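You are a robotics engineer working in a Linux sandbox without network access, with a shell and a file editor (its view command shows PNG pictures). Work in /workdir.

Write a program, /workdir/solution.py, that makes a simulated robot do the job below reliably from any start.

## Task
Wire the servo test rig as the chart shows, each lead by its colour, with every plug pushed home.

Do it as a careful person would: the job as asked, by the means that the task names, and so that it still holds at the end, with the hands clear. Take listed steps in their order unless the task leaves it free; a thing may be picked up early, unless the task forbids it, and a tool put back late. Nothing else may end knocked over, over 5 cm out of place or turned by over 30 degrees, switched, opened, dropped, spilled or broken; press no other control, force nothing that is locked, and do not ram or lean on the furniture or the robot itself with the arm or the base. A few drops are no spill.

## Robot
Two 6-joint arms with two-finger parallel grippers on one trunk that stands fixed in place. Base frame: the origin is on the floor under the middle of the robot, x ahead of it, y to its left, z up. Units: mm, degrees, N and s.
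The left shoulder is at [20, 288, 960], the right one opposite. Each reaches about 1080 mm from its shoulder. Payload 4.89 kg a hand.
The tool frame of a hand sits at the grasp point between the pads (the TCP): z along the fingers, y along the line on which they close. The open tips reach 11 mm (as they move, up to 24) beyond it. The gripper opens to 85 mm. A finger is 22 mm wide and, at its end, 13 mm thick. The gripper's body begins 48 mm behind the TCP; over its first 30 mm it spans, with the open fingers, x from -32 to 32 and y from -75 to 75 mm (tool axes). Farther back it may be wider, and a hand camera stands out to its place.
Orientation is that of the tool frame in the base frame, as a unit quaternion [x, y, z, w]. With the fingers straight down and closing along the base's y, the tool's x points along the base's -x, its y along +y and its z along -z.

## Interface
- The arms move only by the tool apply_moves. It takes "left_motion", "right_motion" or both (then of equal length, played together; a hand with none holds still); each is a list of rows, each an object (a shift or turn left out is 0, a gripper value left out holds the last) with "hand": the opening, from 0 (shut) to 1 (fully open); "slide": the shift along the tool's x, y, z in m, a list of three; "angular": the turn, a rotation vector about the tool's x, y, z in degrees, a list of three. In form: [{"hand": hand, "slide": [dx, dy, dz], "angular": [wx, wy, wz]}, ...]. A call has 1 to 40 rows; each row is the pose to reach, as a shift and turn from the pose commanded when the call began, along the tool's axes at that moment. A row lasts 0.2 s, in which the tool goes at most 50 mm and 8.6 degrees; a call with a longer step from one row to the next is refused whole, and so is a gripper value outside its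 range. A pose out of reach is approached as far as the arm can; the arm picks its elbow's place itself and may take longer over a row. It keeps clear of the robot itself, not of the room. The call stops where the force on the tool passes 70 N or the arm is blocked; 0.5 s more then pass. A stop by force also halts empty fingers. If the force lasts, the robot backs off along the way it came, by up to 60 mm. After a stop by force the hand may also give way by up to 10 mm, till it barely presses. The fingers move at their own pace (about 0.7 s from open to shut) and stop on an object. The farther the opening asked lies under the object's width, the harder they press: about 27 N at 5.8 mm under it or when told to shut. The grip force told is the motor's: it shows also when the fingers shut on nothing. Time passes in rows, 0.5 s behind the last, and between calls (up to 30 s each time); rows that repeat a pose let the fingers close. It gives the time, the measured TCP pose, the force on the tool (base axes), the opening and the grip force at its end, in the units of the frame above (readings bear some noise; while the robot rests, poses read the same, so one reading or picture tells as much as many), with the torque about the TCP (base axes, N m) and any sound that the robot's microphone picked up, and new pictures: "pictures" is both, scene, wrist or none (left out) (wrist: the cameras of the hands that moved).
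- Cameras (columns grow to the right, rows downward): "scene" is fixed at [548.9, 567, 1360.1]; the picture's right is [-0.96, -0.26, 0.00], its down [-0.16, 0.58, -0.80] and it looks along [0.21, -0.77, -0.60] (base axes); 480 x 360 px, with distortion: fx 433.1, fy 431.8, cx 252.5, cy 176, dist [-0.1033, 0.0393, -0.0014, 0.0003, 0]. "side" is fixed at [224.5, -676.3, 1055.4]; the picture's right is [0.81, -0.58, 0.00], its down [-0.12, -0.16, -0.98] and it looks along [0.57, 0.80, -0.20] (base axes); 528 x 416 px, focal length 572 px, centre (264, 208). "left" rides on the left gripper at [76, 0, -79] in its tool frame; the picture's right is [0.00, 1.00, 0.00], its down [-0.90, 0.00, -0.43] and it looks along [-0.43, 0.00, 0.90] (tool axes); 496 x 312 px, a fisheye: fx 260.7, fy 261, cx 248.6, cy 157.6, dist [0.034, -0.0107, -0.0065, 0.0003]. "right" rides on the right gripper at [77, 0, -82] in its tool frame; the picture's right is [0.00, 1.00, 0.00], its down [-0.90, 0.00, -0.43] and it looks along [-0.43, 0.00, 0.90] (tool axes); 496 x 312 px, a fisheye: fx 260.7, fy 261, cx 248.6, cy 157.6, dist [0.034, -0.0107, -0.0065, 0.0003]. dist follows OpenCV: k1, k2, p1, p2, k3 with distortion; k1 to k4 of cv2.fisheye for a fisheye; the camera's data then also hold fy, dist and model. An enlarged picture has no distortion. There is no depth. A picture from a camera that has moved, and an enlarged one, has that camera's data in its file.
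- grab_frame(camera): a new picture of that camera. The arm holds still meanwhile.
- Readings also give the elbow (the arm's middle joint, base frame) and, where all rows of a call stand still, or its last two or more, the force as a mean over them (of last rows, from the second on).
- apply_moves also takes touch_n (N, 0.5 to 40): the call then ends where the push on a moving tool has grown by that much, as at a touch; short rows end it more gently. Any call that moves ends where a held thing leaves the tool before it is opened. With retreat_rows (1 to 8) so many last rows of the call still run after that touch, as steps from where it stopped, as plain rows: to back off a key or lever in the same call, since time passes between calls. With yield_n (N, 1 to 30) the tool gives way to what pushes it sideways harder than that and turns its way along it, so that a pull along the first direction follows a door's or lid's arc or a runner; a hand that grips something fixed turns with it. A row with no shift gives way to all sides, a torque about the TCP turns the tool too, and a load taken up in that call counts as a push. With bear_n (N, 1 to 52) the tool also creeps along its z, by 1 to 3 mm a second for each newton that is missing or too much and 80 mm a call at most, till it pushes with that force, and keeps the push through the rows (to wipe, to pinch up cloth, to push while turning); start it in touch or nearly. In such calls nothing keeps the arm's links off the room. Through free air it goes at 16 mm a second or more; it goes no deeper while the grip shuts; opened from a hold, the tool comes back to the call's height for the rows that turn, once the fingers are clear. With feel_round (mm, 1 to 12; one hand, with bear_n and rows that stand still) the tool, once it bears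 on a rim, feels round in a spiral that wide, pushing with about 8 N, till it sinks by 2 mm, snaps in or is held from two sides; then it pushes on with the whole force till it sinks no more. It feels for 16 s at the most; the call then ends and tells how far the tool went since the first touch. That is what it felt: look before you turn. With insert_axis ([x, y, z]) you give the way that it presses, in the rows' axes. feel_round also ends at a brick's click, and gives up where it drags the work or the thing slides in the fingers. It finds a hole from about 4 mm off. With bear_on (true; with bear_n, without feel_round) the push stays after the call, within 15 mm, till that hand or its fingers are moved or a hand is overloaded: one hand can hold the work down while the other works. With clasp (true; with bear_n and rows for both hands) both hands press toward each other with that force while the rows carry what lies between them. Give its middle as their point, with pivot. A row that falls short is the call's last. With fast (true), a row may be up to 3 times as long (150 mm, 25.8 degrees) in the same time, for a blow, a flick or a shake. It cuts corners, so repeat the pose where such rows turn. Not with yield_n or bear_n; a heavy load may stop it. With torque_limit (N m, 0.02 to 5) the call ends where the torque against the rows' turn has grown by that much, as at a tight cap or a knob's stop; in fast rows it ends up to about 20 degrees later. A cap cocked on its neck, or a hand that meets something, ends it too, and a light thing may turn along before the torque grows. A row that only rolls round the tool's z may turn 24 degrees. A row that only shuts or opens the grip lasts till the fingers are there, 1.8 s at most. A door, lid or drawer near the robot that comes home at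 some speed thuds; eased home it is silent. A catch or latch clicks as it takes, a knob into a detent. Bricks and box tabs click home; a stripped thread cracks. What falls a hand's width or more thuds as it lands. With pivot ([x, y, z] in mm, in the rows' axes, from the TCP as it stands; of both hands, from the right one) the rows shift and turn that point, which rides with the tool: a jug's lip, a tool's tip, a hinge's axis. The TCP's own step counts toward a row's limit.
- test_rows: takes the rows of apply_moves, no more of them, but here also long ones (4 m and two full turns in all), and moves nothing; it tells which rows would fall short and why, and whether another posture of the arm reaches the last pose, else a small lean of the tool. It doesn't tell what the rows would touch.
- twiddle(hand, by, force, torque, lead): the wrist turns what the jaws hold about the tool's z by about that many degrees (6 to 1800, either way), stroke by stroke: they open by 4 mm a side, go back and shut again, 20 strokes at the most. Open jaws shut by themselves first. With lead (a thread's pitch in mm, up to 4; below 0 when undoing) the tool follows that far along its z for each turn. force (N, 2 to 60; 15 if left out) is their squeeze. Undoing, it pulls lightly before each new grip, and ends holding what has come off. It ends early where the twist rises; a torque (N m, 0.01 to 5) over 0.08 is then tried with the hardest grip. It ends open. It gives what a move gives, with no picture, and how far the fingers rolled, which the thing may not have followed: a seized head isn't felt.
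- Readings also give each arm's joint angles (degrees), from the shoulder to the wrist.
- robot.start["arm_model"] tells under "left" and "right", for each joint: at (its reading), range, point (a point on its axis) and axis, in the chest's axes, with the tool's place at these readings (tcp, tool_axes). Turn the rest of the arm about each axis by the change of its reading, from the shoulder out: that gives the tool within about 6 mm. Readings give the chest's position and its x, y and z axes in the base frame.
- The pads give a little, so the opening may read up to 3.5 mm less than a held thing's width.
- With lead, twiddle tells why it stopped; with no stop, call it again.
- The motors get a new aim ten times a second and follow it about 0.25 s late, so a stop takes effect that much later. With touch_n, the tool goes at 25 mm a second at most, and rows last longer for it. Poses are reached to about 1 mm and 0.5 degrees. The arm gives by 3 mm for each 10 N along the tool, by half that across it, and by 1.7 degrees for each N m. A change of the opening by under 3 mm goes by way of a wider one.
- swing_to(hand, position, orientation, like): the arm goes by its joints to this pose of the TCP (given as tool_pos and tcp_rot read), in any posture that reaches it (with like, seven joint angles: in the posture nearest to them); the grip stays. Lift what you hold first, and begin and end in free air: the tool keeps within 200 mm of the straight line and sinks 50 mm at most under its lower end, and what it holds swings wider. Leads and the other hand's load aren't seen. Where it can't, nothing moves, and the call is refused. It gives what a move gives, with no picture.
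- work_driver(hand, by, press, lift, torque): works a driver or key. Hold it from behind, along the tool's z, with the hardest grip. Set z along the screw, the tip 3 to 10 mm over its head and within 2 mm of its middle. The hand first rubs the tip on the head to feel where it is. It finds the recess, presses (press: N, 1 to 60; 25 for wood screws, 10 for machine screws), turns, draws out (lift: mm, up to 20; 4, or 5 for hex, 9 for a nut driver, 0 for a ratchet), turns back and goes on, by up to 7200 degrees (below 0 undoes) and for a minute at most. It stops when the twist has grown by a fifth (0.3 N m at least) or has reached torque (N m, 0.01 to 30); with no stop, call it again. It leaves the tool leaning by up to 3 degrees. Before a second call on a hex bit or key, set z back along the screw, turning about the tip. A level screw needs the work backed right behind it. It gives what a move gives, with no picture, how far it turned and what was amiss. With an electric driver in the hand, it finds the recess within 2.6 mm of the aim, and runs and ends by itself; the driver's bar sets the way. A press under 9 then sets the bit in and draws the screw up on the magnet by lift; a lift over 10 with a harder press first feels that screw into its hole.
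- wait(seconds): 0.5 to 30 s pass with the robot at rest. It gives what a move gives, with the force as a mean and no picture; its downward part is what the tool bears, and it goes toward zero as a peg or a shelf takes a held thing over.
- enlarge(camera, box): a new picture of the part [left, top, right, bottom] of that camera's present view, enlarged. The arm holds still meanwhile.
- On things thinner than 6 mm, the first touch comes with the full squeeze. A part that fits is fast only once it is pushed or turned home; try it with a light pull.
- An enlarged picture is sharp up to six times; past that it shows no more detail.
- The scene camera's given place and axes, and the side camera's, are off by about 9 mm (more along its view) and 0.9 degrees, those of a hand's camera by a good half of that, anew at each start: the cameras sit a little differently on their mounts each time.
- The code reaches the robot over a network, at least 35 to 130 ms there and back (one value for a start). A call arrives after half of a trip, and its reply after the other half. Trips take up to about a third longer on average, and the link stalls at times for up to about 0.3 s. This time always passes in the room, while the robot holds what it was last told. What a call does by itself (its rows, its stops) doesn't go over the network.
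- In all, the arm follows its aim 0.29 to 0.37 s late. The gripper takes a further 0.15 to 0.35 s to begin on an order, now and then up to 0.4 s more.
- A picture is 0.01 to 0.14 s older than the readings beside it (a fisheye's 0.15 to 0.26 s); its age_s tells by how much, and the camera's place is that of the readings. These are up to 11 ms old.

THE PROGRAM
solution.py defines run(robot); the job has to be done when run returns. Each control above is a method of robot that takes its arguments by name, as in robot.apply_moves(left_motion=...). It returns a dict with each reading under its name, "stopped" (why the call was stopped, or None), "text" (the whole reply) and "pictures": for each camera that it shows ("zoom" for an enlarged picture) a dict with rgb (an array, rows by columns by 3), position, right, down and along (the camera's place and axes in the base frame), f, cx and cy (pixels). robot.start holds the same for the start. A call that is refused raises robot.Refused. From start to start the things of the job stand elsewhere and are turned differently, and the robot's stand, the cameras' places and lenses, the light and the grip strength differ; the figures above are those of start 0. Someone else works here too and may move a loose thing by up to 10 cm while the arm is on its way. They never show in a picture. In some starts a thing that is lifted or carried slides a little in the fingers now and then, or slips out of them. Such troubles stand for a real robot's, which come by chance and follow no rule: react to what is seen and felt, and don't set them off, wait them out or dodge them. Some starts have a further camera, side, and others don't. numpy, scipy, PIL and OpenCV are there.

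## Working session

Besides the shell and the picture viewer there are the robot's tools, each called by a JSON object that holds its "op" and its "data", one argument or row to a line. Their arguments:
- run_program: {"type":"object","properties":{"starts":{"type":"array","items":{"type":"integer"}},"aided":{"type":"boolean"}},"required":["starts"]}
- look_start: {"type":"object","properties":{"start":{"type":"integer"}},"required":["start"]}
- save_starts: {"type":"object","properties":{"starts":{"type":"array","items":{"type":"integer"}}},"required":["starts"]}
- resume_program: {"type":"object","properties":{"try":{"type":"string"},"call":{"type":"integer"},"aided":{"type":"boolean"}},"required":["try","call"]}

Start 0 reads:
time: 0.0
left_tool_pos: [544.7, 132.3, 1027.4]
left_tcp_rot: [0.0, 1.0, 0.0, 0.0]
left_wrist_force: [-0.1, 0.6, -0.6]
left_torque: [0.04, 0.0, -0.03]
left_gripper_width: 85.2
left_grasp_force: 0.0
left_joint angles: [16.9, 9.6, 0.0, 96.7, 106.3, 90.0, 16.9]
left_elbow: [124.2, 392.4, 1376.5]
right_tool_pos: [549.8, -281.7, 1042.1]
right_tcp_rot: [0.0, 1.0, 0.0, 0.0]
right_wrist_force: [0.0, -0.7, 0.8]
right_torque: [0.0, 0.0, -0.02]
right_gripper_width: 85.1
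right_grasp_force: 0.1
right_joint angles: [0.5, 1.7, 0.0, 103.2, 104.9, 90.0, 0.5]
right_elbow: [69.6, -413.4, 1386.1]
chest position: [-0.1, -0.1, 959.9]
chest axes: [[1.0, -0.0004, 0.0], [0.0004, 1.0, 0.0], [0.0, 0.0, 1.0]]
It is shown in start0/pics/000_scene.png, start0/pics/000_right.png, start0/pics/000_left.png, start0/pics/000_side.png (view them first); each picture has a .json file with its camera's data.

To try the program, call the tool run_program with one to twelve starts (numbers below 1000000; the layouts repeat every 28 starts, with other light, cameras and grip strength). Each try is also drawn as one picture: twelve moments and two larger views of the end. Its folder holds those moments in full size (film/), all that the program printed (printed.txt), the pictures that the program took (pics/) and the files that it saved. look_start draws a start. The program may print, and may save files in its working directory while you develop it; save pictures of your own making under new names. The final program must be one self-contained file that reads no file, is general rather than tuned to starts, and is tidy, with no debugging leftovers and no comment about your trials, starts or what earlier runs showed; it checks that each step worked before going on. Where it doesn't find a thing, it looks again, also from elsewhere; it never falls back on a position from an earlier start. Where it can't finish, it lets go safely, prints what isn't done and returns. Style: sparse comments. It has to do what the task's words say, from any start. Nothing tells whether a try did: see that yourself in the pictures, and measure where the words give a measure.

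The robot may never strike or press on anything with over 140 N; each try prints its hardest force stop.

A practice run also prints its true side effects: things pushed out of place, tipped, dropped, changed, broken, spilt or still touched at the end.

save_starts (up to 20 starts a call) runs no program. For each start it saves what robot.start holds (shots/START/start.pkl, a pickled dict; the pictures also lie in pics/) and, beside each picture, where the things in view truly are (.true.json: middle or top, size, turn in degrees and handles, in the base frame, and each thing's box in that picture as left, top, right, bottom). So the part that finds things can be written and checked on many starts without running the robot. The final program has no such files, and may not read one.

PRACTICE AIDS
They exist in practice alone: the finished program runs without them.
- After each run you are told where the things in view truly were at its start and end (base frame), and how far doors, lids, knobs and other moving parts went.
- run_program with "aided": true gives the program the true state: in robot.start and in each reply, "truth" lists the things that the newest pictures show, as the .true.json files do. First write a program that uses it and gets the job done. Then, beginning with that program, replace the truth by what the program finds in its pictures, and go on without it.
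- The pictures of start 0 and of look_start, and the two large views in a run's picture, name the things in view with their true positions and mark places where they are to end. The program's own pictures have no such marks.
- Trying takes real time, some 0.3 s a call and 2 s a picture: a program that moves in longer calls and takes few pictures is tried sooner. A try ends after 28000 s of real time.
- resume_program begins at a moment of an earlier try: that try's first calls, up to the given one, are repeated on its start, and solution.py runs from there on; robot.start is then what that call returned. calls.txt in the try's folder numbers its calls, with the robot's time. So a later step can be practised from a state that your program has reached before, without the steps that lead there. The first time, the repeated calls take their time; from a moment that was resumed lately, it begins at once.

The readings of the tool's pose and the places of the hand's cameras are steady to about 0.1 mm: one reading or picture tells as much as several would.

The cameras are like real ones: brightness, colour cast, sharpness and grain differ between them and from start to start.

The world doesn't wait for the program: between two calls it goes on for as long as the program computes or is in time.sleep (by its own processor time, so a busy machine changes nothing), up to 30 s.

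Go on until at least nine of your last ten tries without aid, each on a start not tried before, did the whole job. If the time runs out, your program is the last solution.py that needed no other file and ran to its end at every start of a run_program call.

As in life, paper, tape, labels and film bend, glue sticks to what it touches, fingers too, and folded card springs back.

```bash
cd /workdir; ls -laR . | head -60; cat start0/pics/*.json; nproc; free -g; python3 -c "import cv2, scipy, numpy, sys; print(cv2.__version__, scipy.__version__, numpy.__version__, sys.version)"
```

```text
.:
total 16
drwxr-xr-x  4 agent agent 4096 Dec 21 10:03 .
drwxr-xr-x 22 root  root  4096 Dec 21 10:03 ..
drwxr-xr-x  2 agent agent 4096 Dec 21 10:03 pics
drwxr-xr-x  3 agent agent 4096 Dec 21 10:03 start0

./pics:
total 8
drwxr-xr-x 2 agent agent 4096 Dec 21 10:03 .
drwxr-xr-x 4 agent agent 4096 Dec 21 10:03 ..

./start0:
total 12
drwxr-xr-x 3 agent agent 4096 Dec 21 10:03 .
drwxr-xr-x 4 agent agent 4096 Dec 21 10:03 ..
drwxr-xr-x 2 agent agent 4096 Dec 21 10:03 pics

./start0/pics:
total 1000
drwxr-xr-x 2 agent agent   4096 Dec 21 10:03 .
drwxr-xr-x 3 agent agent   4096 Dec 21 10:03 ..
-rw-r--r-- 1 agent agent    270 Jan  1  1970 000_left.json
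-rw-r--r-- 1 agent agent 206172 Jan  1  1970 000_left.png
-rw-r--r-- 1 agent agent    267 Jan  1  1970 000_right.json
-rw-r--r-- 1 agent agent 203336 Jan  1  1970 000_right.png
-rw-r--r-- 1 agent agent    275 Jan  1  1970 000_scene.json
-rw-r--r-- 1 agent agent 274499 Jan  1  1970 000_scene.png
-rw-r--r-- 1 agent agent    194 Jan  1  1970 000_side.json
-rw-r--r-- 1 agent agent 305241 Jan  1  1970 000_side.png
{"position": [469.1, 131.8, 1106.8], "right": [0.0014, 1.0, -0.0004], "down": [0.9027, -0.0011, 0.4303], "along": [0.4303, -0.001, -0.9027], "f": 260.7, "cx": 248.6, "cy": 157.6, "fy": 261.0, "dist": [0.034, -0.0107, -0.0065, 0.0003], "model": "fisheye", "age_s": 0.172}{"position": [473.5, -281.9, 1123.8], "right": [0.002, 1.0, -0.0003], "down": [0.9028, -0.0016, 0.43], "along": [0.43, -0.0011, -0.9028], "f": 260.7, "cx": 248.6, "cy": 157.6, "fy": 261.0, "dist": [0.034, -0.0107, -0.0065, 0.0003], "model": "fisheye", "age_s": 0.202}{"position": [548.9, 567.0, 1360.1], "right": [-0.9647, -0.2633, 0.0], "down": [-0.1578, 0.5783, -0.8004], "along": [0.2107, -0.7722, -0.5994], "f": 433.1, "cx": 252.5, "cy": 176.0, "fy": 431.8, "dist": [-0.1033, 0.0393, -0.0014, 0.0003, 0], "model": "radial", "age_s": 0.02}{"position": [224.5, -676.3, 1055.4], "right": [0.8146, -0.58, 0.0], "down": [-0.115, -0.1616, -0.9801], "along": [0.5685, 0.7984, -0.1983], "f": 571.5, "cx": 264.0, "cy": 208.0, "age_s": 0.015}2
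               total        used        free      shared  buff/cache   available
Mem:               3           0           3           0           0           3
Swap:              0           0           0
4.12.0 1.16.1 2.3.5 3.13.15 (main, Aug  5 2026, 12:25:43) [GCC 15.3.0]
```

View /workdir/start0/pics/000_scene.png

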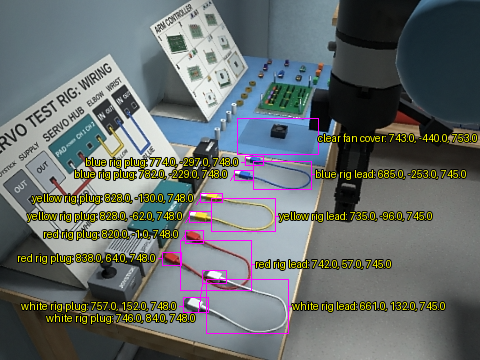

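View /workdir/start0/pics/000_right.png

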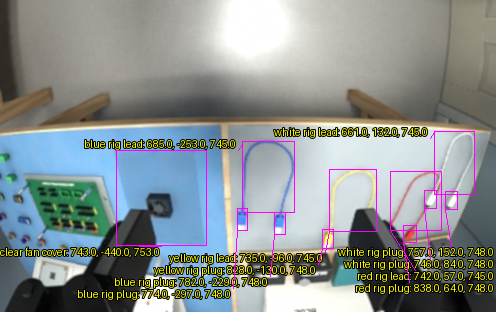

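View /workdir/start0/pics/000_left.png

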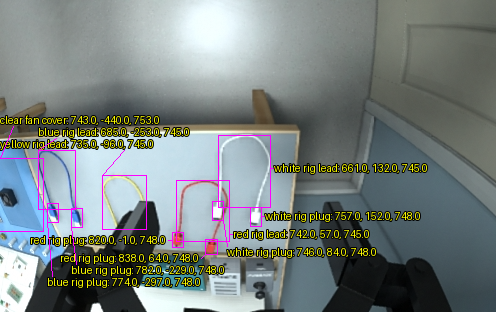

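View /workdir/start0/pics/000_side.png

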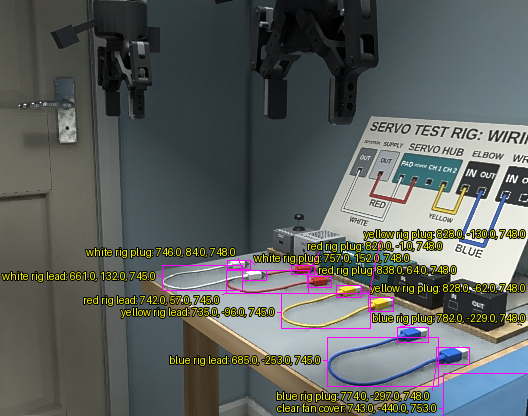

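{"op": "save_starts", "data": {
  "starts": [0,1,2,3,4,5,6,7,8,9,10,11,12,13]
}}

```text
shots/0: start.pkl, pics/000_scene.true.json, pics/000_right.true.json, pics/000_left.true.json, pics/000_side.true.json
shots/1: start.pkl, pics/000_scene.true.json, pics/000_right.true.json, pics/000_left.true.json, pics/000_side.true.json
shots/2: start.pkl, pics/000_scene.true.json, pics/000_right.true.json, pics/000_left.true.json, pics/000_side.true.json
shots/3: start.pkl, pics/000_scene.true.json, pics/000_right.true.json, pics/000_left.true.json, pics/000_side.true.json
shots/4: start.pkl, pics/000_scene.true.json, pics/000_right.true.json, pics/000_left.true.json, pics/000_side.true.json
shots/5: start.pkl, pics/000_scene.true.json, pics/000_right.true.json, pics/000_left.true.json, pics/000_side.true.json
shots/6: start.pkl, pics/000_scene.true.json, pics/000_right.true.json, pics/000_left.true.json, pics/000_side.true.json
shots/7: start.pkl, pics/000_scene.true.json, pics/000_right.true.json, pics/000_left.true.json, pics/000_side.true.json
shots/8: start.pkl, pics/000_scene.true.json, pics/000_right.true.json, pics/000_left.true.json, pics/000_side.true.json
shots/9: start.pkl, pics/000_scene.true.json, pics/000_right.true.json, pics/000_left.true.json, pics/000_side.true.json
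shots/10: start.pkl, pics/000_scene.true.json, pics/000_right.true.json, pics/000_left.true.json, pics/000_side.true.json
shots/11: start.pkl, pics/000_scene.true.json, pics/000_right.true.json, pics/000_left.true.json, pics/000_side.true.json
shots/12: start.pkl, pics/000_scene.true.json, pics/000_right.true.json, pics/000_left.true.json, pics/000_side.true.json
shots/13: start.pkl, pics/000_scene.true.json, pics/000_right.true.json, pics/000_left.true.json, pics/000_side.true.json
```

{"op": "save_starts", "data": {
  "starts": [14,15,16,17,18,19,20,21,22,23,24,25,26,27]
}}

```text
shots/14: start.pkl, pics/000_scene.true.json, pics/000_right.true.json, pics/000_left.true.json, pics/000_side.true.json
shots/15: start.pkl, pics/000_scene.true.json, pics/000_right.true.json, pics/000_left.true.json, pics/000_side.true.json
shots/16: start.pkl, pics/000_scene.true.json, pics/000_right.true.json, pics/000_left.true.json, pics/000_side.true.json
shots/17: start.pkl, pics/000_scene.true.json, pics/000_right.true.json, pics/000_left.true.json, pics/000_side.true.json
shots/18: start.pkl, pics/000_scene.true.json, pics/000_right.true.json, pics/000_left.true.json, pics/000_side.true.json
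shots/19: start.pkl, pics/000_scene.true.json, pics/000_right.true.json, pics/000_left.true.json, pics/000_side.true.json
shots/20: start.pkl, pics/000_scene.true.json, pics/000_right.true.json, pics/000_left.true.json, pics/000_side.true.json
shots/21: start.pkl, pics/000_scene.true.json, pics/000_right.true.json, pics/000_left.true.json, pics/000_side.true.json
shots/22: start.pkl, pics/000_scene.true.json, pics/000_right.true.json, pics/000_left.true.json, pics/000_side.true.json
shots/23: start.pkl, pics/000_scene.true.json, pics/000_right.true.json, pics/000_left.true.json, pics/000_side.true.json
shots/24: start.pkl, pics/000_scene.true.json, pics/000_right.true.json, pics/000_left.true.json, pics/000_side.true.json
shots/25: start.pkl, pics/000_scene.true.json, pics/000_right.true.json, pics/000_left.true.json, pics/000_side.true.json
shots/26: start.pkl, pics/000_scene.true.json, pics/000_right.true.json, pics/000_left.true.json, pics/000_side.true.json
shots/27: start.pkl, pics/000_scene.true.json, pics/000_right.true.json, pics/000_left.true.json, pics/000_side.true.json
```

```bash
cd /workdir; ls -R shots/0; cat shots/0/pics/000_scene.true.json; python3 -c "
import pickle
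s=pickle.load(open('shots/0/start.pkl','rb'))
for k,v in s.items():
    if k=='pictures':
        for c,p in v.items(): print(c,{a:(b if a!='rgb' else b.shape) for a,b in p.items()})
    else: print(k,v)
"
```

```text
shots/0:
pics
start.pkl

shots/0/pics:
000_left.json
000_left.png
000_left.true.json
000_right.json
000_right.png
000_right.true.json
000_scene.json
000_scene.png
000_scene.true.json
000_side.json
000_side.png
000_side.true.json
{"time_s": 0.0, "things": [{"name": "white rig lead", "centre": [661.0, 132.0, 745.0], "corners": [[727.0, 87.0, 749.0], [738.0, 155.0, 748.0], [619.0, 161.0, 744.0], [614.0, 108.0, 744.0]], "top_z": 749.0, "box": [206, 279, 288, 333]}, {"name": "white rig plug", "centre": [757.0, 152.0, 748.0], "size": [16.0, 12.0, 43.0], "yaw": -99.0, "tilt": 90, "foot_top_z": [742.0, 754.0], "box": [183, 297, 208, 312]}, {"name": "white rig plug", "centre": [746.0, 84.0, 748.0], "size": [16.0, 12.0, 43.0], "yaw": -100.0, "tilt": 89, "foot_top_z": [742.0, 755.0], "box": [202, 270, 226, 283]}, {"name": "red rig lead", "centre": [742.0, 57.0, 745.0], "corners": [[801.0, 4.0, 748.0], [819.0, 70.0, 748.0], [705.0, 96.0, 744.0], [696.0, 37.0, 744.0]], "top_z": 748.0, "box": [180, 240, 251, 290]}, {"name": "red rig plug", "centre": [838.0, 64.0, 748.0], "size": [16.0, 12.0, 44.0], "yaw": -107.0, "tilt": 90, "foot_top_z": [742.0, 754.0], "box": [162, 252, 181, 265]}, {"name": "red rig plug", "centre": [820.0, -1.0, 748.0], "size": [16.0, 12.0, 44.0], "yaw": -106.0, "tilt": 90, "foot_top_z": [742.0, 754.0], "box": [185, 230, 203, 243]}, {"name": "yellow rig lead", "centre": [735.0, -96.0, 745.0], "corners": [[693.0, -125.0, 744.0], [807.0, -130.0, 748.0], [807.0, -62.0, 748.0], [691.0, -70.0, 744.0]], "top_z": 748.0, "box": [211, 198, 275, 231]}, {"name":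 "yellow rig plug", "centre": [828.0, -62.0, 748.0], "size": [16.0, 12.0, 47.0], "yaw": -90.0, "tilt": 90, "foot_top_z": [742.0, 754.0], "box": [189, 211, 211, 222]}, {"name": "yellow rig plug", "centre": [828.0, -130.0, 748.0], "size": [16.0, 12.0, 47.0], "yaw": -90.0, "tilt": 90, "foot_top_z": [742.0, 754.0], "box": [200, 193, 222, 202]}, {"name": "blue rig lead", "centre": [685.0, -253.0, 745.0], "corners": [[753.0, -294.0, 748.0], [760.0, -227.0, 748.0], [645.0, -222.0, 744.0], [635.0, -277.0, 744.0]], "top_z": 748.0, "box": [253, 161, 311, 189]}, {"name": "blue rig plug", "centre": [782.0, -229.0, 748.0], "size": [16.0, 12.0, 47.0], "yaw": -96.0, "tilt": 90, "foot_top_z": [742.0, 754.0], "box": [234, 170, 253, 180]}, {"name": "blue rig plug", "centre": [774.0, -297.0, 748.0], "size": [16.0, 12.0, 47.0], "yaw": -96.0, "tilt": 90, "foot_top_z": [742.0, 754.0], "box": [245, 156, 263, 165]}, {"name": "clear fan cover", "centre": [743.0, -440.0, 753.0], "size": [200.0, 140.0, 23.0], "yaw": 0.0, "tilt": 0, "foot_top_z": [742.0, 765.0], "box": [237, 118, 318, 154]}]}stopped None
text time: 0.0
left_tool_pos: [544.7, 132.3, 1027.4]
left_tcp_rot: [0.0, 1.0, 0.0, 0.0]
left_wrist_force: [-0.1, 0.6, -0.6]
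left_torque: [0.04, 0.0, -0.03]
left_gripper_width: 85.2
left_grasp_force: 0.0
left_joint angles: [16.9, 9.6, 0.0, 96.7, 106.3, 90.0, 16.9]
left_elbow: [124.2, 392.4, 1376.5]
right_tool_pos: [549.8, -281.7, 1042.1]
right_tcp_rot: [0.0, 1.0, 0.0, 0.0]
right_wrist_force: [0.0, -0.7, 0.8]
right_torque: [0.0, 0.0, -0.02]
right_gripper_width: 85.1
right_grasp_force: 0.1
right_joint angles: [0.5, 1.7, 0.0, 103.2, 104.9, 90.0, 0.5]
right_elbow: [69.6, -413.4, 1386.1]
chest position: [-0.1, -0.1, 959.9]
chest axes: [[1.0, -0.0004, 0.0], [0.0004, 1.0, 0.0], [0.0, 0.0, 1.0]]
time 0.0
left_tool_pos [544.7, 132.3, 1027.4]
left_tcp_rot [0.0, 1.0, 0.0, 0.0]
left_wrist_force [-0.1, 0.6, -0.6]
left_torque [0.04, 0.0, -0.03]
left_gripper_width 85.2
left_grasp_force 0.0
left_joint angles [16.9, 9.6, 0.0, 96.7, 106.3, 90.0, 16.9]
left_elbow [124.2, 392.4, 1376.5]
right_tool_pos [549.8, -281.7, 1042.1]
right_tcp_rot [0.0, 1.0, 0.0, 0.0]
right_wrist_force [0.0, -0.7, 0.8]
right_torque [0.0, 0.0, -0.02]
right_gripper_width 85.1
right_grasp_force 0.1
right_joint angles [0.5, 1.7, 0.0, 103.2, 104.9, 90.0, 0.5]
right_elbow [69.6, -413.4, 1386.1]
chest position [-0.1, -0.1, 959.9]
chest axes [[1.0, -0.0004, 0.0], [0.0004, 1.0, 0.0], [0.0, 0.0, 1.0]]
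scene {'position': array([ 548.9,  567. , 1360.1]), 'right': array([-0.9647, -0.2633,  0.    ]), 'down': array([-0.1578,  0.5783, -0.8004]), 'along': array([ 0.2107, -0.7722, -0.5994]), 'f': 433.1, 'cx': 252.5, 'cy': 176.0, 'fy': 431.8, 'dist': array([-0.1033,  0.0393, -0.0014,  0.0003,  0.    ]), 'model': 'radial', 'age_s': 0.02, 'rgb': (360, 480, 3)}
right {'position': array([ 473.5, -281.9, 1123.8]), 'right': array([ 2.e-03,  1.e+00, -3.e-04]), 'down': array([ 0.9028, -0.0016,  0.43  ]), 'along': array([ 0.43  , -0.0011, -0.9028]), 'f': 260.7, 'cx': 248.6, 'cy': 157.6, 'fy': 261.0, 'dist': array([ 0.034 , -0.0107, -0.0065,  0.0003]), 'model': 'fisheye', 'age_s': 0.202, 'rgb': (312, 496, 3)}
left {'position': array([ 469.1,  131.8, 1106.8]), 'right': array([ 1.4e-03,  1.0e+00, -4.0e-04]), 'down': array([ 0.9027, -0.0011,  0.4303]), 'along': array([ 0.4303, -0.001 , -0.9027]), 'f': 260.7, 'cx': 248.6, 'cy': 157.6, 'fy': 261.0, 'dist': array([ 0.034 , -0.0107, -0.0065,  0.0003]), 'model': 'fisheye', 'age_s': 0.172, 'rgb': (312, 496, 3)}
side {'position': array([ 224.5, -676.3, 1055.4]), 'right': array([ 0.8146, -0.58  ,  0.    ]), 'down': array([-0.115 , -0.1616, -0.9801]), 'along': array([ 0.5685,  0.7984, -0.1983]), 'f': 571.5, 'cx': 264.0, 'cy': 208.0, 'age_s': 0.015, 'rgb': (416, 528, 3)}
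arm_model {'left': {'at': [16.91, 9.6, 0.0, 96.66, 106.28, 89.99, 16.9], 'range': [[-170.0, 170.0], [-95.0, 112.0], [0.0, 0.0], [2.0, 164.0], [-66.0, 273.0], [-170.0, 170.0], [-175.0, 175.0]], 'point': [[60.0, 420.0, 0.0], [19.9, 288.0, 0.0], [19.9, 288.0, 0.0], [125.8, 392.7, 419.0], [485.9, 283.2, 309.3], [448.9, 161.7, 309.3], [544.6, 132.6, 209.3]], 'axis': [[0.0, 0.0, -1.0], [0.2908, 0.9568, 0.0], [0.0, 0.0, 0.0], [0.2908, 0.9568, 0.0], [-0.2908, -0.9568, 0.0], [0.9568, -0.2908, 0.0003], [-0.0002, 0.0003, 1.0]], 'slides': [False, False, False, False, False, False, False], 'tcp': [544.6, 132.6, 67.3], 'tool_axes': [[-1.0, 0.0002, -0.0002], [0.0002, 1.0, -0.0003], [0.0002, -0.0003, -1.0]]}, 'right': {'at': [0.52, 1.67, 0.0, 103.2, 104.87, 90.0, 0.55], 'range': [[-170.0, 170.0], [-95.0, 112.0], [0.0, 0.0], [2.0, 164.0], [-66.0, 273.0], [-170.0, 170.0], [-175.0, 175.0]], 'point': [[60.0, -420.0, 0.0], [58.8, -282.0, 0.0], [58.8, -282.0, 0.0], [72.3, -412.9, 424.8], [451.2, -409.5, 324.2], [450.0, -282.5, 324.2], [550.0, -281.6, 224.2]], 'axis': [[0.0, 0.0, 1.0], [-0.0091, 1.0, 0.0], [0.0, 0.0, 0.0], [-0.0091, 1.0, 0.0], [0.0091, -1.0, 0.0], [-1.0, -0.0091, 0.0], [0.0, 0.0, -1.0]], 'slides': [False, False, False, False, False, False, False], 'tcp': [550.0, -281.6, 82.2], 'tool_axes': [[-1.0, 0.0005, 0.0], [0.0005, 1.0, 0.0], [0.0, 0.0, -1.0]]}}
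```

```bash
cd /workdir; mkdir -p v; cat > mont.py <<'E'
import pickle, numpy as np, cv2, sys
def load(i): return pickle.load(open(f'shots/{i}/start.pkl','rb'))
for cam in ['scene','side','left','right']:
    ims=[]
    for i in range(28):
        s=load(i); P=s.get('pictures',s)
        if cam in P:
            im=P[cam]['rgb'][:,:,::-1].copy()
            im=cv2.resize(im,(480,360)) if cam in('scene','side') else im
            cv2.putText(im,str(i),(5,20),0,0.7,(0,255,255),2); ims.append(im)
    for k in range(0,len(ims),12):
        ch=ims[k:k+12]
        while len(ch)%4: ch.append(np.zeros_like(ch[0]))
        cv2.imwrite(f'v/{cam}_{k//12}.png',np.vstack([np.hstack(ch[j:j+4]) for j in range(0,len(ch),4)]))
E
python3 mont.py; ls v; python3 -c "
import pickle
s=pickle.load(open('shots/0/start.pkl','rb')); print(s.keys())"
```

```text
left_0.png
left_1.png
left_2.png
right_0.png
right_1.png
right_2.png
scene_0.png
scene_1.png
scene_2.png
side_0.png
side_1.png
side_2.png
dict_keys(['stopped', 'text', 'time', 'left_tool_pos', 'left_tcp_rot', 'left_wrist_force', 'left_torque', 'left_gripper_width', 'left_grasp_force', 'left_joint angles', 'left_elbow', 'right_tool_pos', 'right_tcp_rot', 'right_wrist_force', 'right_torque', 'right_gripper_width', 'right_grasp_force', 'right_joint angles', 'right_elbow', 'chest position', 'chest axes', 'pictures', 'arm_model'])
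```

View /workdir/v/scene_0.png

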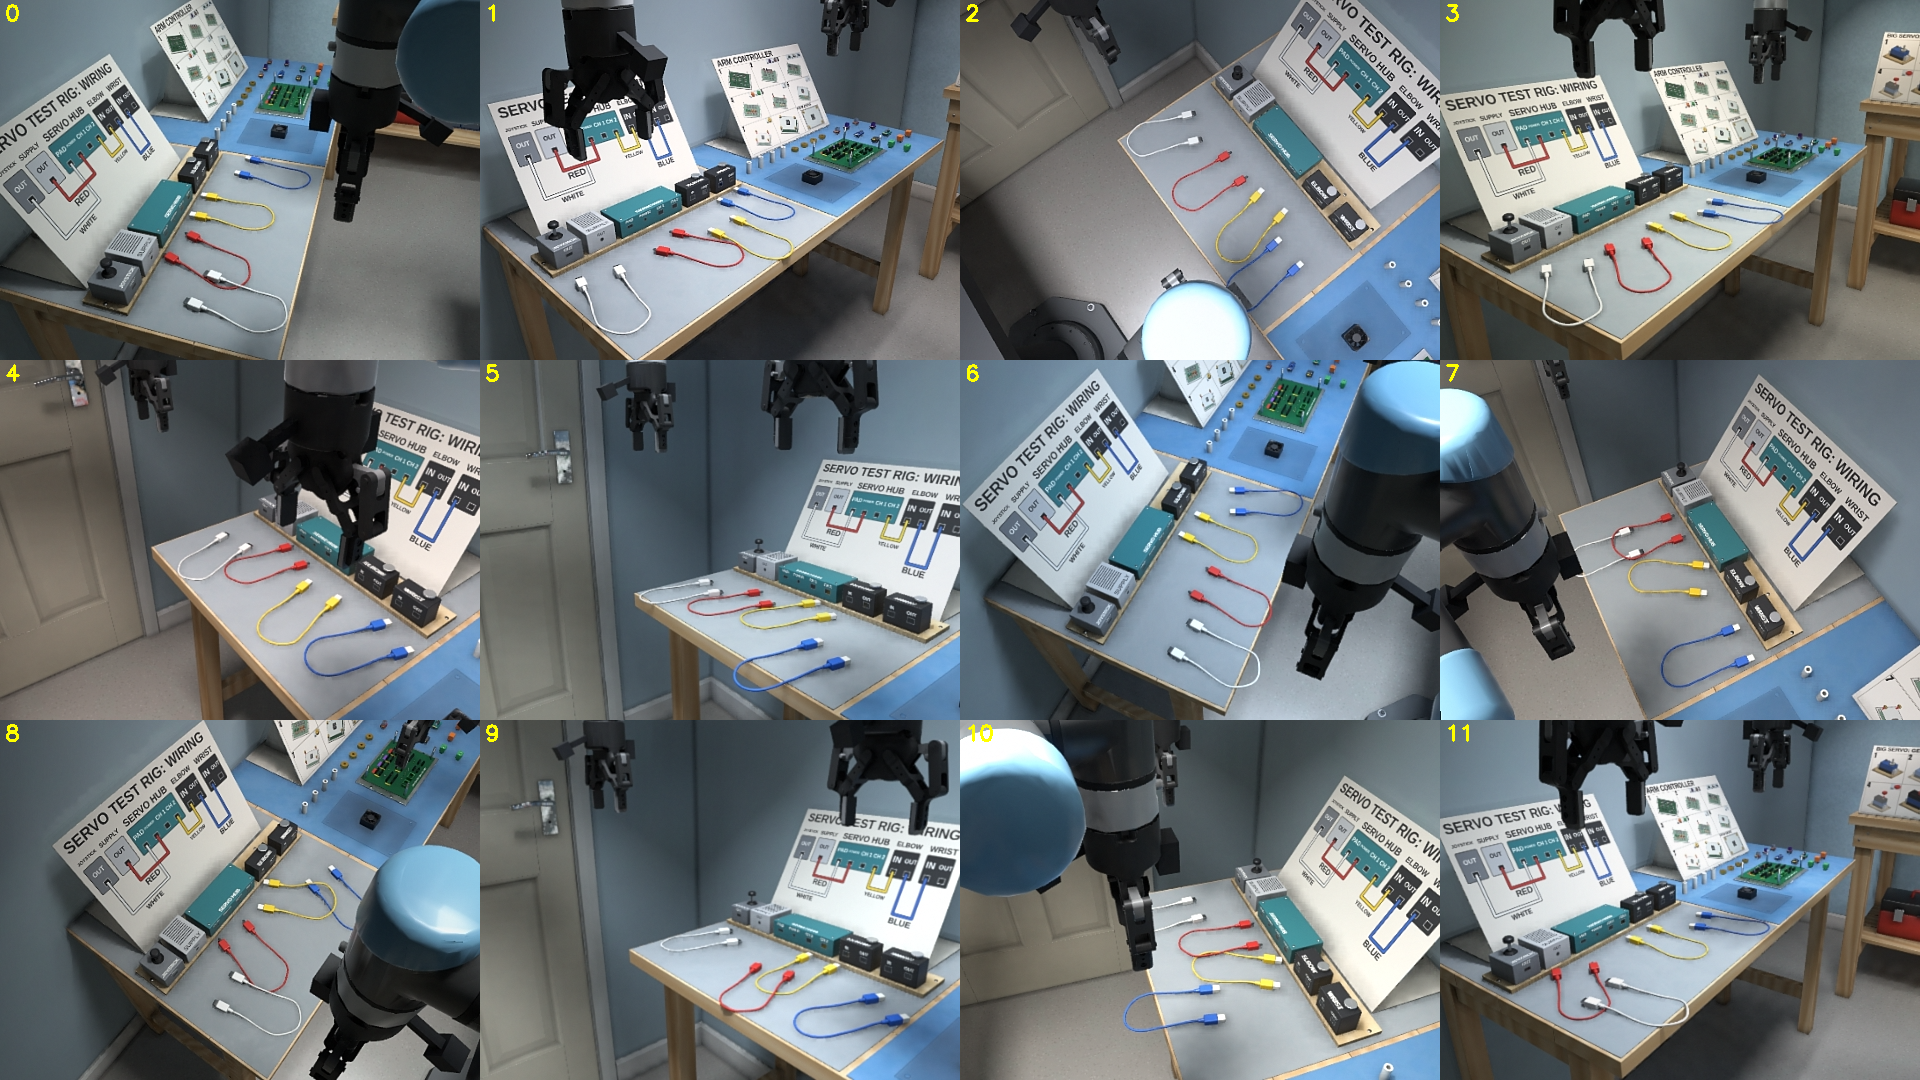

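View /workdir/v/scene_1.png

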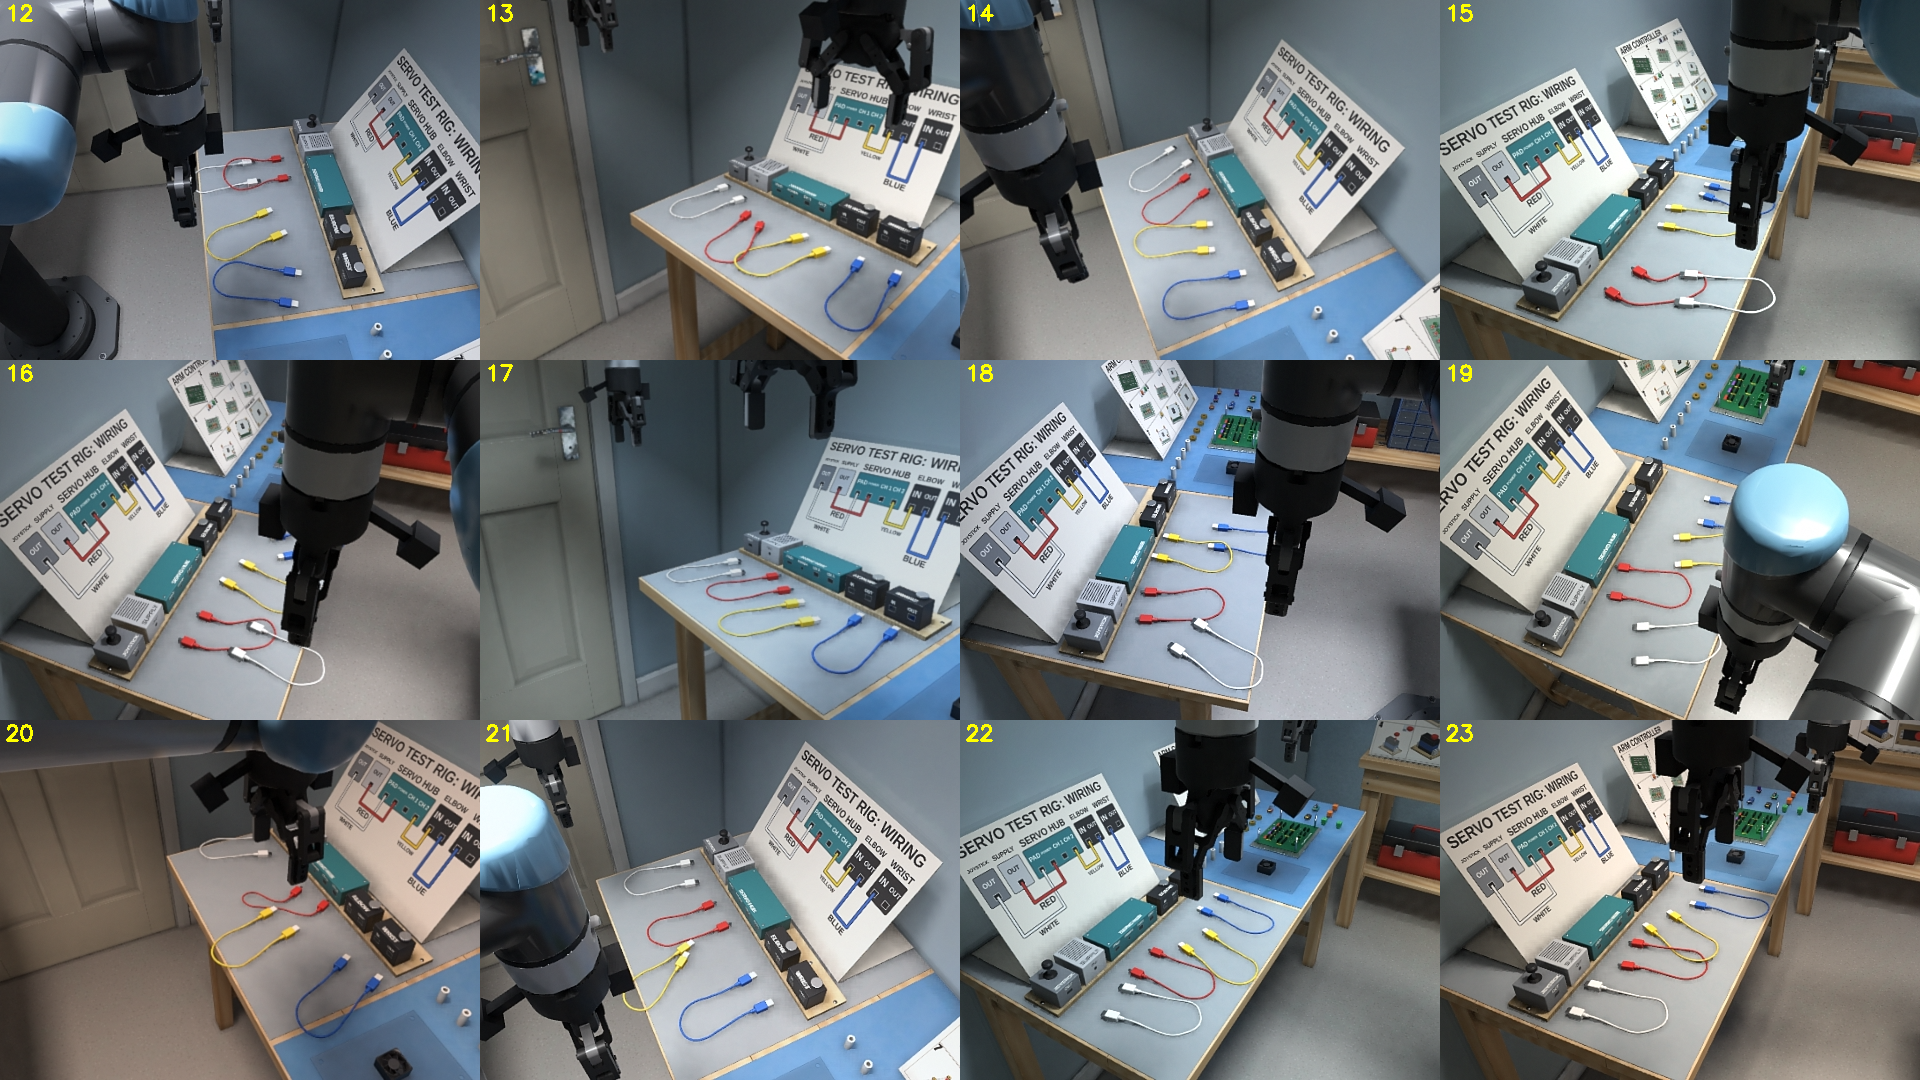

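```bash
cd /workdir; python3 - <<'E'
import json,glob,pickle
for i in range(28):
    s=pickle.load(open(f'shots/{i}/start.pkl','rb'))
    T={}
    for f in glob.glob(f'shots/{i}/pics/*.true.json'):
        for t in json.load(open(f))['things']:
            T[(t['name'],tuple(t['centre']))]=t
    print(i,list(s['pictures']),s['left_tool_pos'],s['right_tool_pos'],s['chest position'])
    print('    ',' | '.join(f"{k[0][0]} {int(k[1][0])},{int(k[1][1])},{int(k[1][2])} {t['yaw']:.0f} {t['tilt']}" for k,t in sorted(T.items()) if 'plug' in k[0]), [k[0] for k in T if 'rig' not in k[0]])
E
```

```text
0 ['scene', 'right', 'left', 'side'] [544.7, 132.3, 1027.4] [549.8, -281.7, 1042.1] [-0.1, -0.1, 959.9]
     b 774,-297,748 -96 90 | b 782,-229,748 -96 90 | r 820,-1,748 -106 90 | r 838,64,748 -107 90 | w 746,84,748 -100 89 | w 757,152,748 -99 90 | y 828,-130,748 -90 90 | y 828,-62,748 -90 90 ['clear fan cover']
1 ['scene', 'right', 'left', 'side'] [641.1, 179.7, 1047.2] [652.4, -379.6, 1090.9] [-0.1, 0.2, 960.2]
     b 822,-205,748 -83 90 | b 831,-273,748 -83 90 | r 775,18,748 -67 90 | r 802,-44,748 -67 90 | w 782,112,748 -106 90 | w 800,178,748 -106 90 | y 742,-96,748 -87 90 | y 744,-163,748 -88 90 ['clear fan cover', 'white cover spacer', 'white cover spacer', 'white cover spacer']
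2 ['scene', 'right', 'left', 'side'] [648.2, 275.7, 1092.2] [533.1, -173.4, 1083.0] [0.1, 0.1, 960.1]
     b 729,-139,748 -87 90 | b 733,-207,748 -87 90 | r 762,17,748 -96 90 | r 769,84,748 -96 90 | w 737,156,748 -114 90 | w 764,219,748 -113 90 | y 768,-33,748 -80 90 | y 780,-100,748 -80 90 []
3 ['scene', 'right', 'left', 'side'] [619.4, 228.5, 1080.8] [712.8, -363.8, 1011.5] [0.1, -0.2, 960.0]
     b 724,-132,748 -74 90 | b 743,-198,748 -74 90 | r 741,46,748 -124 90 | r 779,102,748 -124 90 | w 768,163,748 -128 90 | w 810,216,748 -128 90 | y 764,-84,748 -97 90 | y 772,-16,748 -97 90 ['clear fan cover', 'white cover spacer', 'white cover spacer', 'white cover spacer']
4 ['scene', 'right', 'left', 'side'] [651.2, 306.1, 1004.8] [583.8, -239.2, 1050.3] [0.1, -0.1, 960.1]
     b 793,-248,748 -108 90 | b 814,-184,748 -108 90 | r 814,25,748 -102 90 | r 828,92,748 -102 90 | w 738,205,748 -76 90 | w 755,139,748 -76 90 | y 774,-30,748 -78 90 | y 788,-96,748 -78 90 ['clear fan cover', 'white cover spacer', 'white cover spacer']
5 ['scene', 'right', 'left', 'side'] [621.5, 218.7, 1053.4] [584.9, -225.3, 1073.7] [0.1, 0.1, 960.0]
     b 688,-201,748 -103 90 | b 704,-134,748 -103 90 | r 762,32,748 -111 90 | r 787,95,748 -111 90 | w 721,148,748 -109 90 | w 742,213,748 -109 90 | y 805,-80,748 -114 90 | y 832,-18,748 -114 90 ['clear fan cover']
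6 ['scene', 'right', 'left', 'side'] [506.3, 240.4, 1104.3] [519.8, -210.0, 1078.5] [-0.0, 0.0, 960.0]
     b 745,-160,748 -66 90 | b 773,-222,748 -66 90 | r 733,14,748 -97 90 | r 741,82,748 -97 90 | w 713,142,748 -96 90 | w 720,210,748 -96 90 | y 815,-111,748 -96 90 | y 822,-44,748 -96 90 ['clear fan cover']
7 ['scene', 'right', 'left', 'side'] [687.7, 343.8, 1069.1] [545.8, -127.3, 1065.6] [-0.0, -0.0, 959.9]
     b 806,-200,748 -97 90 | b 814,-132,748 -97 90 | r 822,116,748 -93 90 | r 826,184,748 -93 90 | w 719,122,748 -93 90 | w 723,190,748 -93 90 | y 796,-26,748 -123 90 | y 833,31,748 -123 90 ['clear fan cover']
8 ['scene', 'right', 'left', 'side'] [523.5, 321.7, 1101.0] [693.3, -255.2, 1026.0] [-0.1, 0.0, 960.0]
     b 732,-101,748 -110 90 | b 755,-37,748 -110 90 | r 815,130,748 -105 90 | r 830,196,748 -107 90 | w 751,304,748 -81 90 | w 762,238,748 -83 88 | y 807,68,748 -66 90 | y 835,7,748 -66 90 ['clear fan cover', 'white cover spacer', 'white cover spacer', 'white cover spacer']
9 ['scene', 'right', 'left', 'side'] [577.7, 218.3, 1046.6] [676.6, -294.4, 1055.5] [0.2, 0.1, 960.0]
     b 756,-307,748 -117 90 | b 787,-246,748 -117 90 | r 728,-33,748 -72 90 | r 748,-98,748 -72 88 | w 778,91,748 -116 90 | w 807,152,748 -116 90 | y 828,-133,748 -91 90 | y 829,-65,748 -91 90 ['clear fan cover', 'white cover spacer', 'white cover spacer', 'white cover spacer']
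10 ['scene', 'right', 'left', 'side'] [693.8, 220.1, 1015.9] [560.6, -200.7, 1032.3] [0.2, -0.0, 959.9]
     b 679,-135,748 -101 90 | b 692,-68,748 -101 90 | r 817,15,748 -94 89 | r 827,83,748 -96 90 | w 732,201,748 -87 90 | w 735,133,748 -87 90 | y 803,-91,748 -119 90 | y 836,-32,748 -119 90 ['clear fan cover']
11 ['scene', 'right', 'left', 'side'] [587.5, 275.8, 1079.4] [620.0, -211.0, 1061.4] [0.1, 0.0, 959.9]
     b 740,-151,748 -70 90 | b 763,-215,748 -70 90 | r 802,113,748 -126 90 | r 841,168,748 -126 90 | w 720,197,748 -81 90 | w 731,130,748 -81 90 | y 813,-87,748 -91 90 | y 814,-19,748 -91 90 ['clear fan cover', 'white cover spacer', 'white cover spacer']
12 ['scene', 'right', 'left', 'side'] [670.3, 234.2, 1045.4] [592.4, -250.8, 1061.1] [-0.2, 0.0, 960.1]
     b 746,-293,748 -109 90 | b 768,-229,748 -109 90 | r 800,91,748 -87 90 | r 804,23,748 -87 90 | w 723,89,748 -87 90 | w 727,21,748 -87 90 | y 737,-75,748 -73 90 | y 758,-140,748 -73 90 ['clear fan cover', 'white cover spacer']
13 ['scene', 'right', 'left', 'side'] [595.9, 274.3, 1094.2] [614.3, -277.9, 1088.1] [-0.0, 0.1, 959.9]
     b 784,-225,748 -80 90 | b 796,-292,748 -80 90 | r 752,-18,749 -63 87 | r 762,30,748 -78 90 | w 798,89,748 -102 90 | w 812,156,748 -102 90 | y 768,-155,748 -108 90 | y 774,-97,748 -114 90 ['clear fan cover', 'white cover spacer']
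14 ['scene', 'right', 'left', 'side'] [557.2, 384.2, 1044.0] [542.9, -139.0, 1098.9] [0.1, -0.0, 959.8]
     b 781,-150,748 -103 90 | b 797,-84,748 -103 90 | r 801,206,748 -69 90 | r 825,142,748 -69 90 | w 801,315,748 -70 90 | w 824,251,748 -71 90 | y 762,-5,748 -111 90 | y 786,58,748 -110 90 ['clear fan cover']
15 ['scene', 'right', 'left', 'side'] [551.4, 334.7, 1027.9] [544.3, -133.1, 1016.4] [0.1, 0.2, 960.2]
     b 756,-82,748 -101 90 | b 759,-128,748 -91 90 | r 786,200,748 -106 90 | r 805,265,748 -106 90 | w 678,238,748 -75 90 | w 696,173,748 -75 90 | y 794,55,748 -81 90 | y 806,-12,748 -77 90 ['clear fan cover', 'white cover spacer']
16 ['scene', 'right', 'left', 'side'] [565.4, 320.3, 1088.6] [643.7, -206.1, 1080.3] [0.1, -0.1, 960.0]
     b 694,-95,748 -56 90 | b 732,-152,748 -56 90 | r 795,126,748 -94 90 | r 799,194,748 -94 90 | w 691,118,748 -100 90 | w 703,185,748 -99 90 | y 766,-36,748 -106 90 | y 784,30,748 -106 90 ['clear fan cover', 'white cover spacer', 'white cover spacer', 'white cover spacer']
17 ['scene', 'right', 'left', 'side'] [647.6, 478.7, 1022.9] [543.3, -137.1, 1110.6] [0.0, 0.2, 960.1]
     b 816,-41,748 -82 90 | b 826,-108,748 -82 90 | r 796,122,748 -113 90 | r 820,185,748 -111 90 | w 771,248,748 -111 90 | w 802,301,748 -109 90 | y 745,7,748 -112 90 | y 771,71,748 -112 90 ['clear fan cover']
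18 ['scene', 'right', 'left', 'side'] [583.1, 285.2, 1076.4] [593.0, -292.3, 1013.7] [-0.0, 0.1, 960.0]
     b 721,-76,748 -86 90 | b 727,-144,748 -86 90 | r 815,148,748 -79 90 | r 827,81,748 -79 90 | w 710,138,748 -114 90 | w 737,200,748 -114 90 | y 829,-84,748 -95 90 | y 834,-16,748 -95 90 ['clear fan cover', 'white cover spacer', 'white cover spacer', 'white cover spacer']
19 ['scene', 'right', 'left', 'side'] [531.2, 179.2, 1054.3] [636.3, -371.9, 1010.7] [0.1, 0.2, 960.0]
     b 711,-189,748 -81 90 | b 721,-257,748 -81 90 | r 819,48,748 -77 90 | r 834,-18,748 -77 90 | w 712,150,748 -66 90 | w 740,88,748 -66 90 | y 717,-74,748 -65 90 | y 746,-135,748 -65 90 ['clear fan cover', 'white cover spacer', 'white cover spacer', 'white cover spacer']
20 ['scene', 'right', 'left', 'side'] [615.4, 239.6, 1094.3] [632.1, -208.8, 1061.2] [0.1, 0.1, 960.1]
     b 786,-185,748 -68 90 | b 811,-248,748 -68 90 | r 808,21,748 -65 90 | r 837,-41,748 -65 90 | w 802,170,748 -113 90 | w 829,232,748 -113 90 | y 723,-12,748 -78 90 | y 737,-78,748 -78 90 ['clear fan cover', 'white cover spacer', 'white cover spacer']
21 ['scene', 'right', 'left', 'side'] [576.7, 292.7, 1012.7] [531.8, -177.1, 1044.4] [-0.1, -0.1, 960.0]
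     b 795,-93,748 -90 90 | b 795,-28,748 -84 90 | r 805,177,748 -86 90 | r 809,109,748 -87 90 | w 794,256,748 -102 90 | w 809,323,748 -102 90 | y 699,64,748 -52 90 | y 715,92,748 -73 90 ['clear fan cover']
22 ['scene', 'right', 'left', 'side'] [580.7, 199.7, 1103.8] [671.0, -323.4, 1091.1] [0.0, -0.1, 960.0]
     b 781,-213,748 -95 90 | b 788,-145,748 -95 90 | r 803,95,748 -88 90 | r 804,27,748 -88 90 | w 776,202,748 -77 90 | w 790,136,748 -77 90 | y 737,-77,748 -107 90 | y 756,-12,748 -107 90 ['clear fan cover', 'white cover spacer', 'white cover spacer', 'white cover spacer']
23 ['scene', 'right', 'left', 'side'] [588.9, 208.0, 1104.0] [538.9, -249.9, 1002.8] [-0.0, -0.1, 960.0]
     b 749,-156,748 -86 90 | b 754,-223,748 -86 90 | r 799,81,748 -78 90 | r 814,16,748 -82 88 | w 820,218,748 -84 90 | w 828,150,748 -84 90 | y 783,-96,748 -114 90 | y 811,-34,748 -116 90 ['clear fan cover', 'white cover spacer']
24 ['scene', 'right', 'left', 'side'] [638.5, 321.7, 1032.9] [612.6, -271.0, 1031.1] [0.1, -0.1, 960.0]
     b 711,-152,748 -92 90 | b 714,-84,748 -93 89 | r 771,29,748 -96 90 | r 778,97,748 -96 90 | w 766,206,748 -85 90 | w 773,139,748 -85 90 | y 778,-17,748 -62 90 | y 810,-77,748 -62 90 ['clear fan cover', 'white cover spacer', 'white cover spacer', 'white cover spacer']
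25 ['scene', 'right', 'left', 'side'] [534.5, 168.9, 1078.8] [506.9, -238.9, 1103.8] [0.1, 0.1, 960.1]
     b 756,-194,748 -63 90 | b 787,-255,748 -63 90 | r 729,4,748 -106 90 | r 748,70,748 -106 90 | w 796,162,748 -104 90 | w 812,228,748 -104 90 | y 809,-16,748 -86 90 | y 814,-84,748 -86 90 []
26 ['scene', 'right', 'left', 'side'] [609.8, 155.2, 1090.1] [548.2, -231.5, 1026.4] [0.1, 0.1, 960.0]
     b 762,-313,748 -108 90 | b 782,-248,748 -108 90 | r 831,3,748 -93 90 | r 835,70,748 -93 90 | w 764,115,748 -94 90 | w 768,183,748 -94 90 | y 789,-70,748 -88 90 | y 791,-138,748 -88 90 ['clear fan cover']
27 ['scene', 'right', 'left', 'side'] [604.1, 269.3, 1030.0] [532.6, -268.2, 1082.4] [0.1, -0.0, 960.0]
     b 816,-187,748 -90 90 | b 816,-119,748 -90 90 | r 786,34,748 -53 90 | r 827,-20,748 -53 90 | w 787,176,748 -94 90 | w 791,243,748 -94 90 | y 746,-105,748 -100 90 | y 758,-39,748 -100 90 ['clear fan cover']
```

```bash
cd /workdir; cat > base.py <<'E'
import numpy as np, cv2, pickle
from scipy.spatial.transform import Rotation as Rot
DOWN=np.array([[-1.,0,0],[0,1,0],[0,0,-1]])
def orient(yaw=0,pitch=0):
    # pitch>0: fingers lean forward (+x)
    return Rot.from_euler('z',yaw,degrees=True).as_matrix()@Rot.from_euler('y',-pitch,degrees=True).as_matrix()@DOWN
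class Arm:
    def __init__(s,robot,side):
        s.r=robot;s.side=side;s.last=robot.start
        s.p=np.array(robot.start[side+'_tool_pos'],float);s.R=Rot.from_quat(robot.start[side+'_tcp_rot']).as_matrix()
    def rows(s,p,R,step=40,hand=None):
        d=s.R.T@(np.array(p)-s.p); w=Rot.from_matrix(s.R.T@R).as_rotvec(degrees=True)
        n=int(max(1,np.ceil(np.linalg.norm(d)/step),np.ceil(np.linalg.norm(w)/8)))
        rows=[dict(slide=list(d*k/n/1000),angular=list(w*k/n)) for k in range(1,n+1)]
        if hand is not None:
            for r in rows:r['hand']=hand
        return rows
    def go(s,p,R=None,step=40,hand=None,hold=0,**kw):
        R=s.R if R is None else R
        rows=s.rows(p,R,step,hand); rows+=[rows[-1]]*hold
        o=s.r.apply_moves(**{s.side+'_motion':rows},**kw)
        s.last=o
        mp=np.array(o[s.side+'_tool_pos'])
        if o['stopped']: 
            print('STOP',o['stopped']); s.p=mp; s.R=Rot.from_quat(o[s.side+'_tcp_rot']).as_matrix()
        else: s.p=np.array(p,float);s.R=R
        return o
E
cat base.py > solution.py; cat >> solution.py <<'E'
def run(robot):
    L=Arm(robot,'left');Rr=Arm(robot,'right')
    o=robot.enlarge(camera='side',box=[300,100,528,330]); print(o['text']); print({k:v for k,v in o['pictures']['zoom'].items() if k!='rgb'},o['pictures']['zoom']['rgb'].shape)
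    Rr.go([550,-400,1050])
    o=L.go([700,0,1000],orient(0,20),pictures='wrist'); print(o['text']); print(L.p)
    o=robot.enlarge(camera='left',box=[124,78,372,234]); print(o['text']); print({k:v for k,v in o['pictures']['zoom'].items() if k!='rgb'},o['pictures']['zoom']['rgb'].shape)
    for y in (150,0,-150):
        o=L.go([780,y,850],orient(0,20),pictures='wrist'); print(o['text'])
        o=robot.enlarge(camera='left',box=[124,78,372,234])
E
```

```text
(no output)
```

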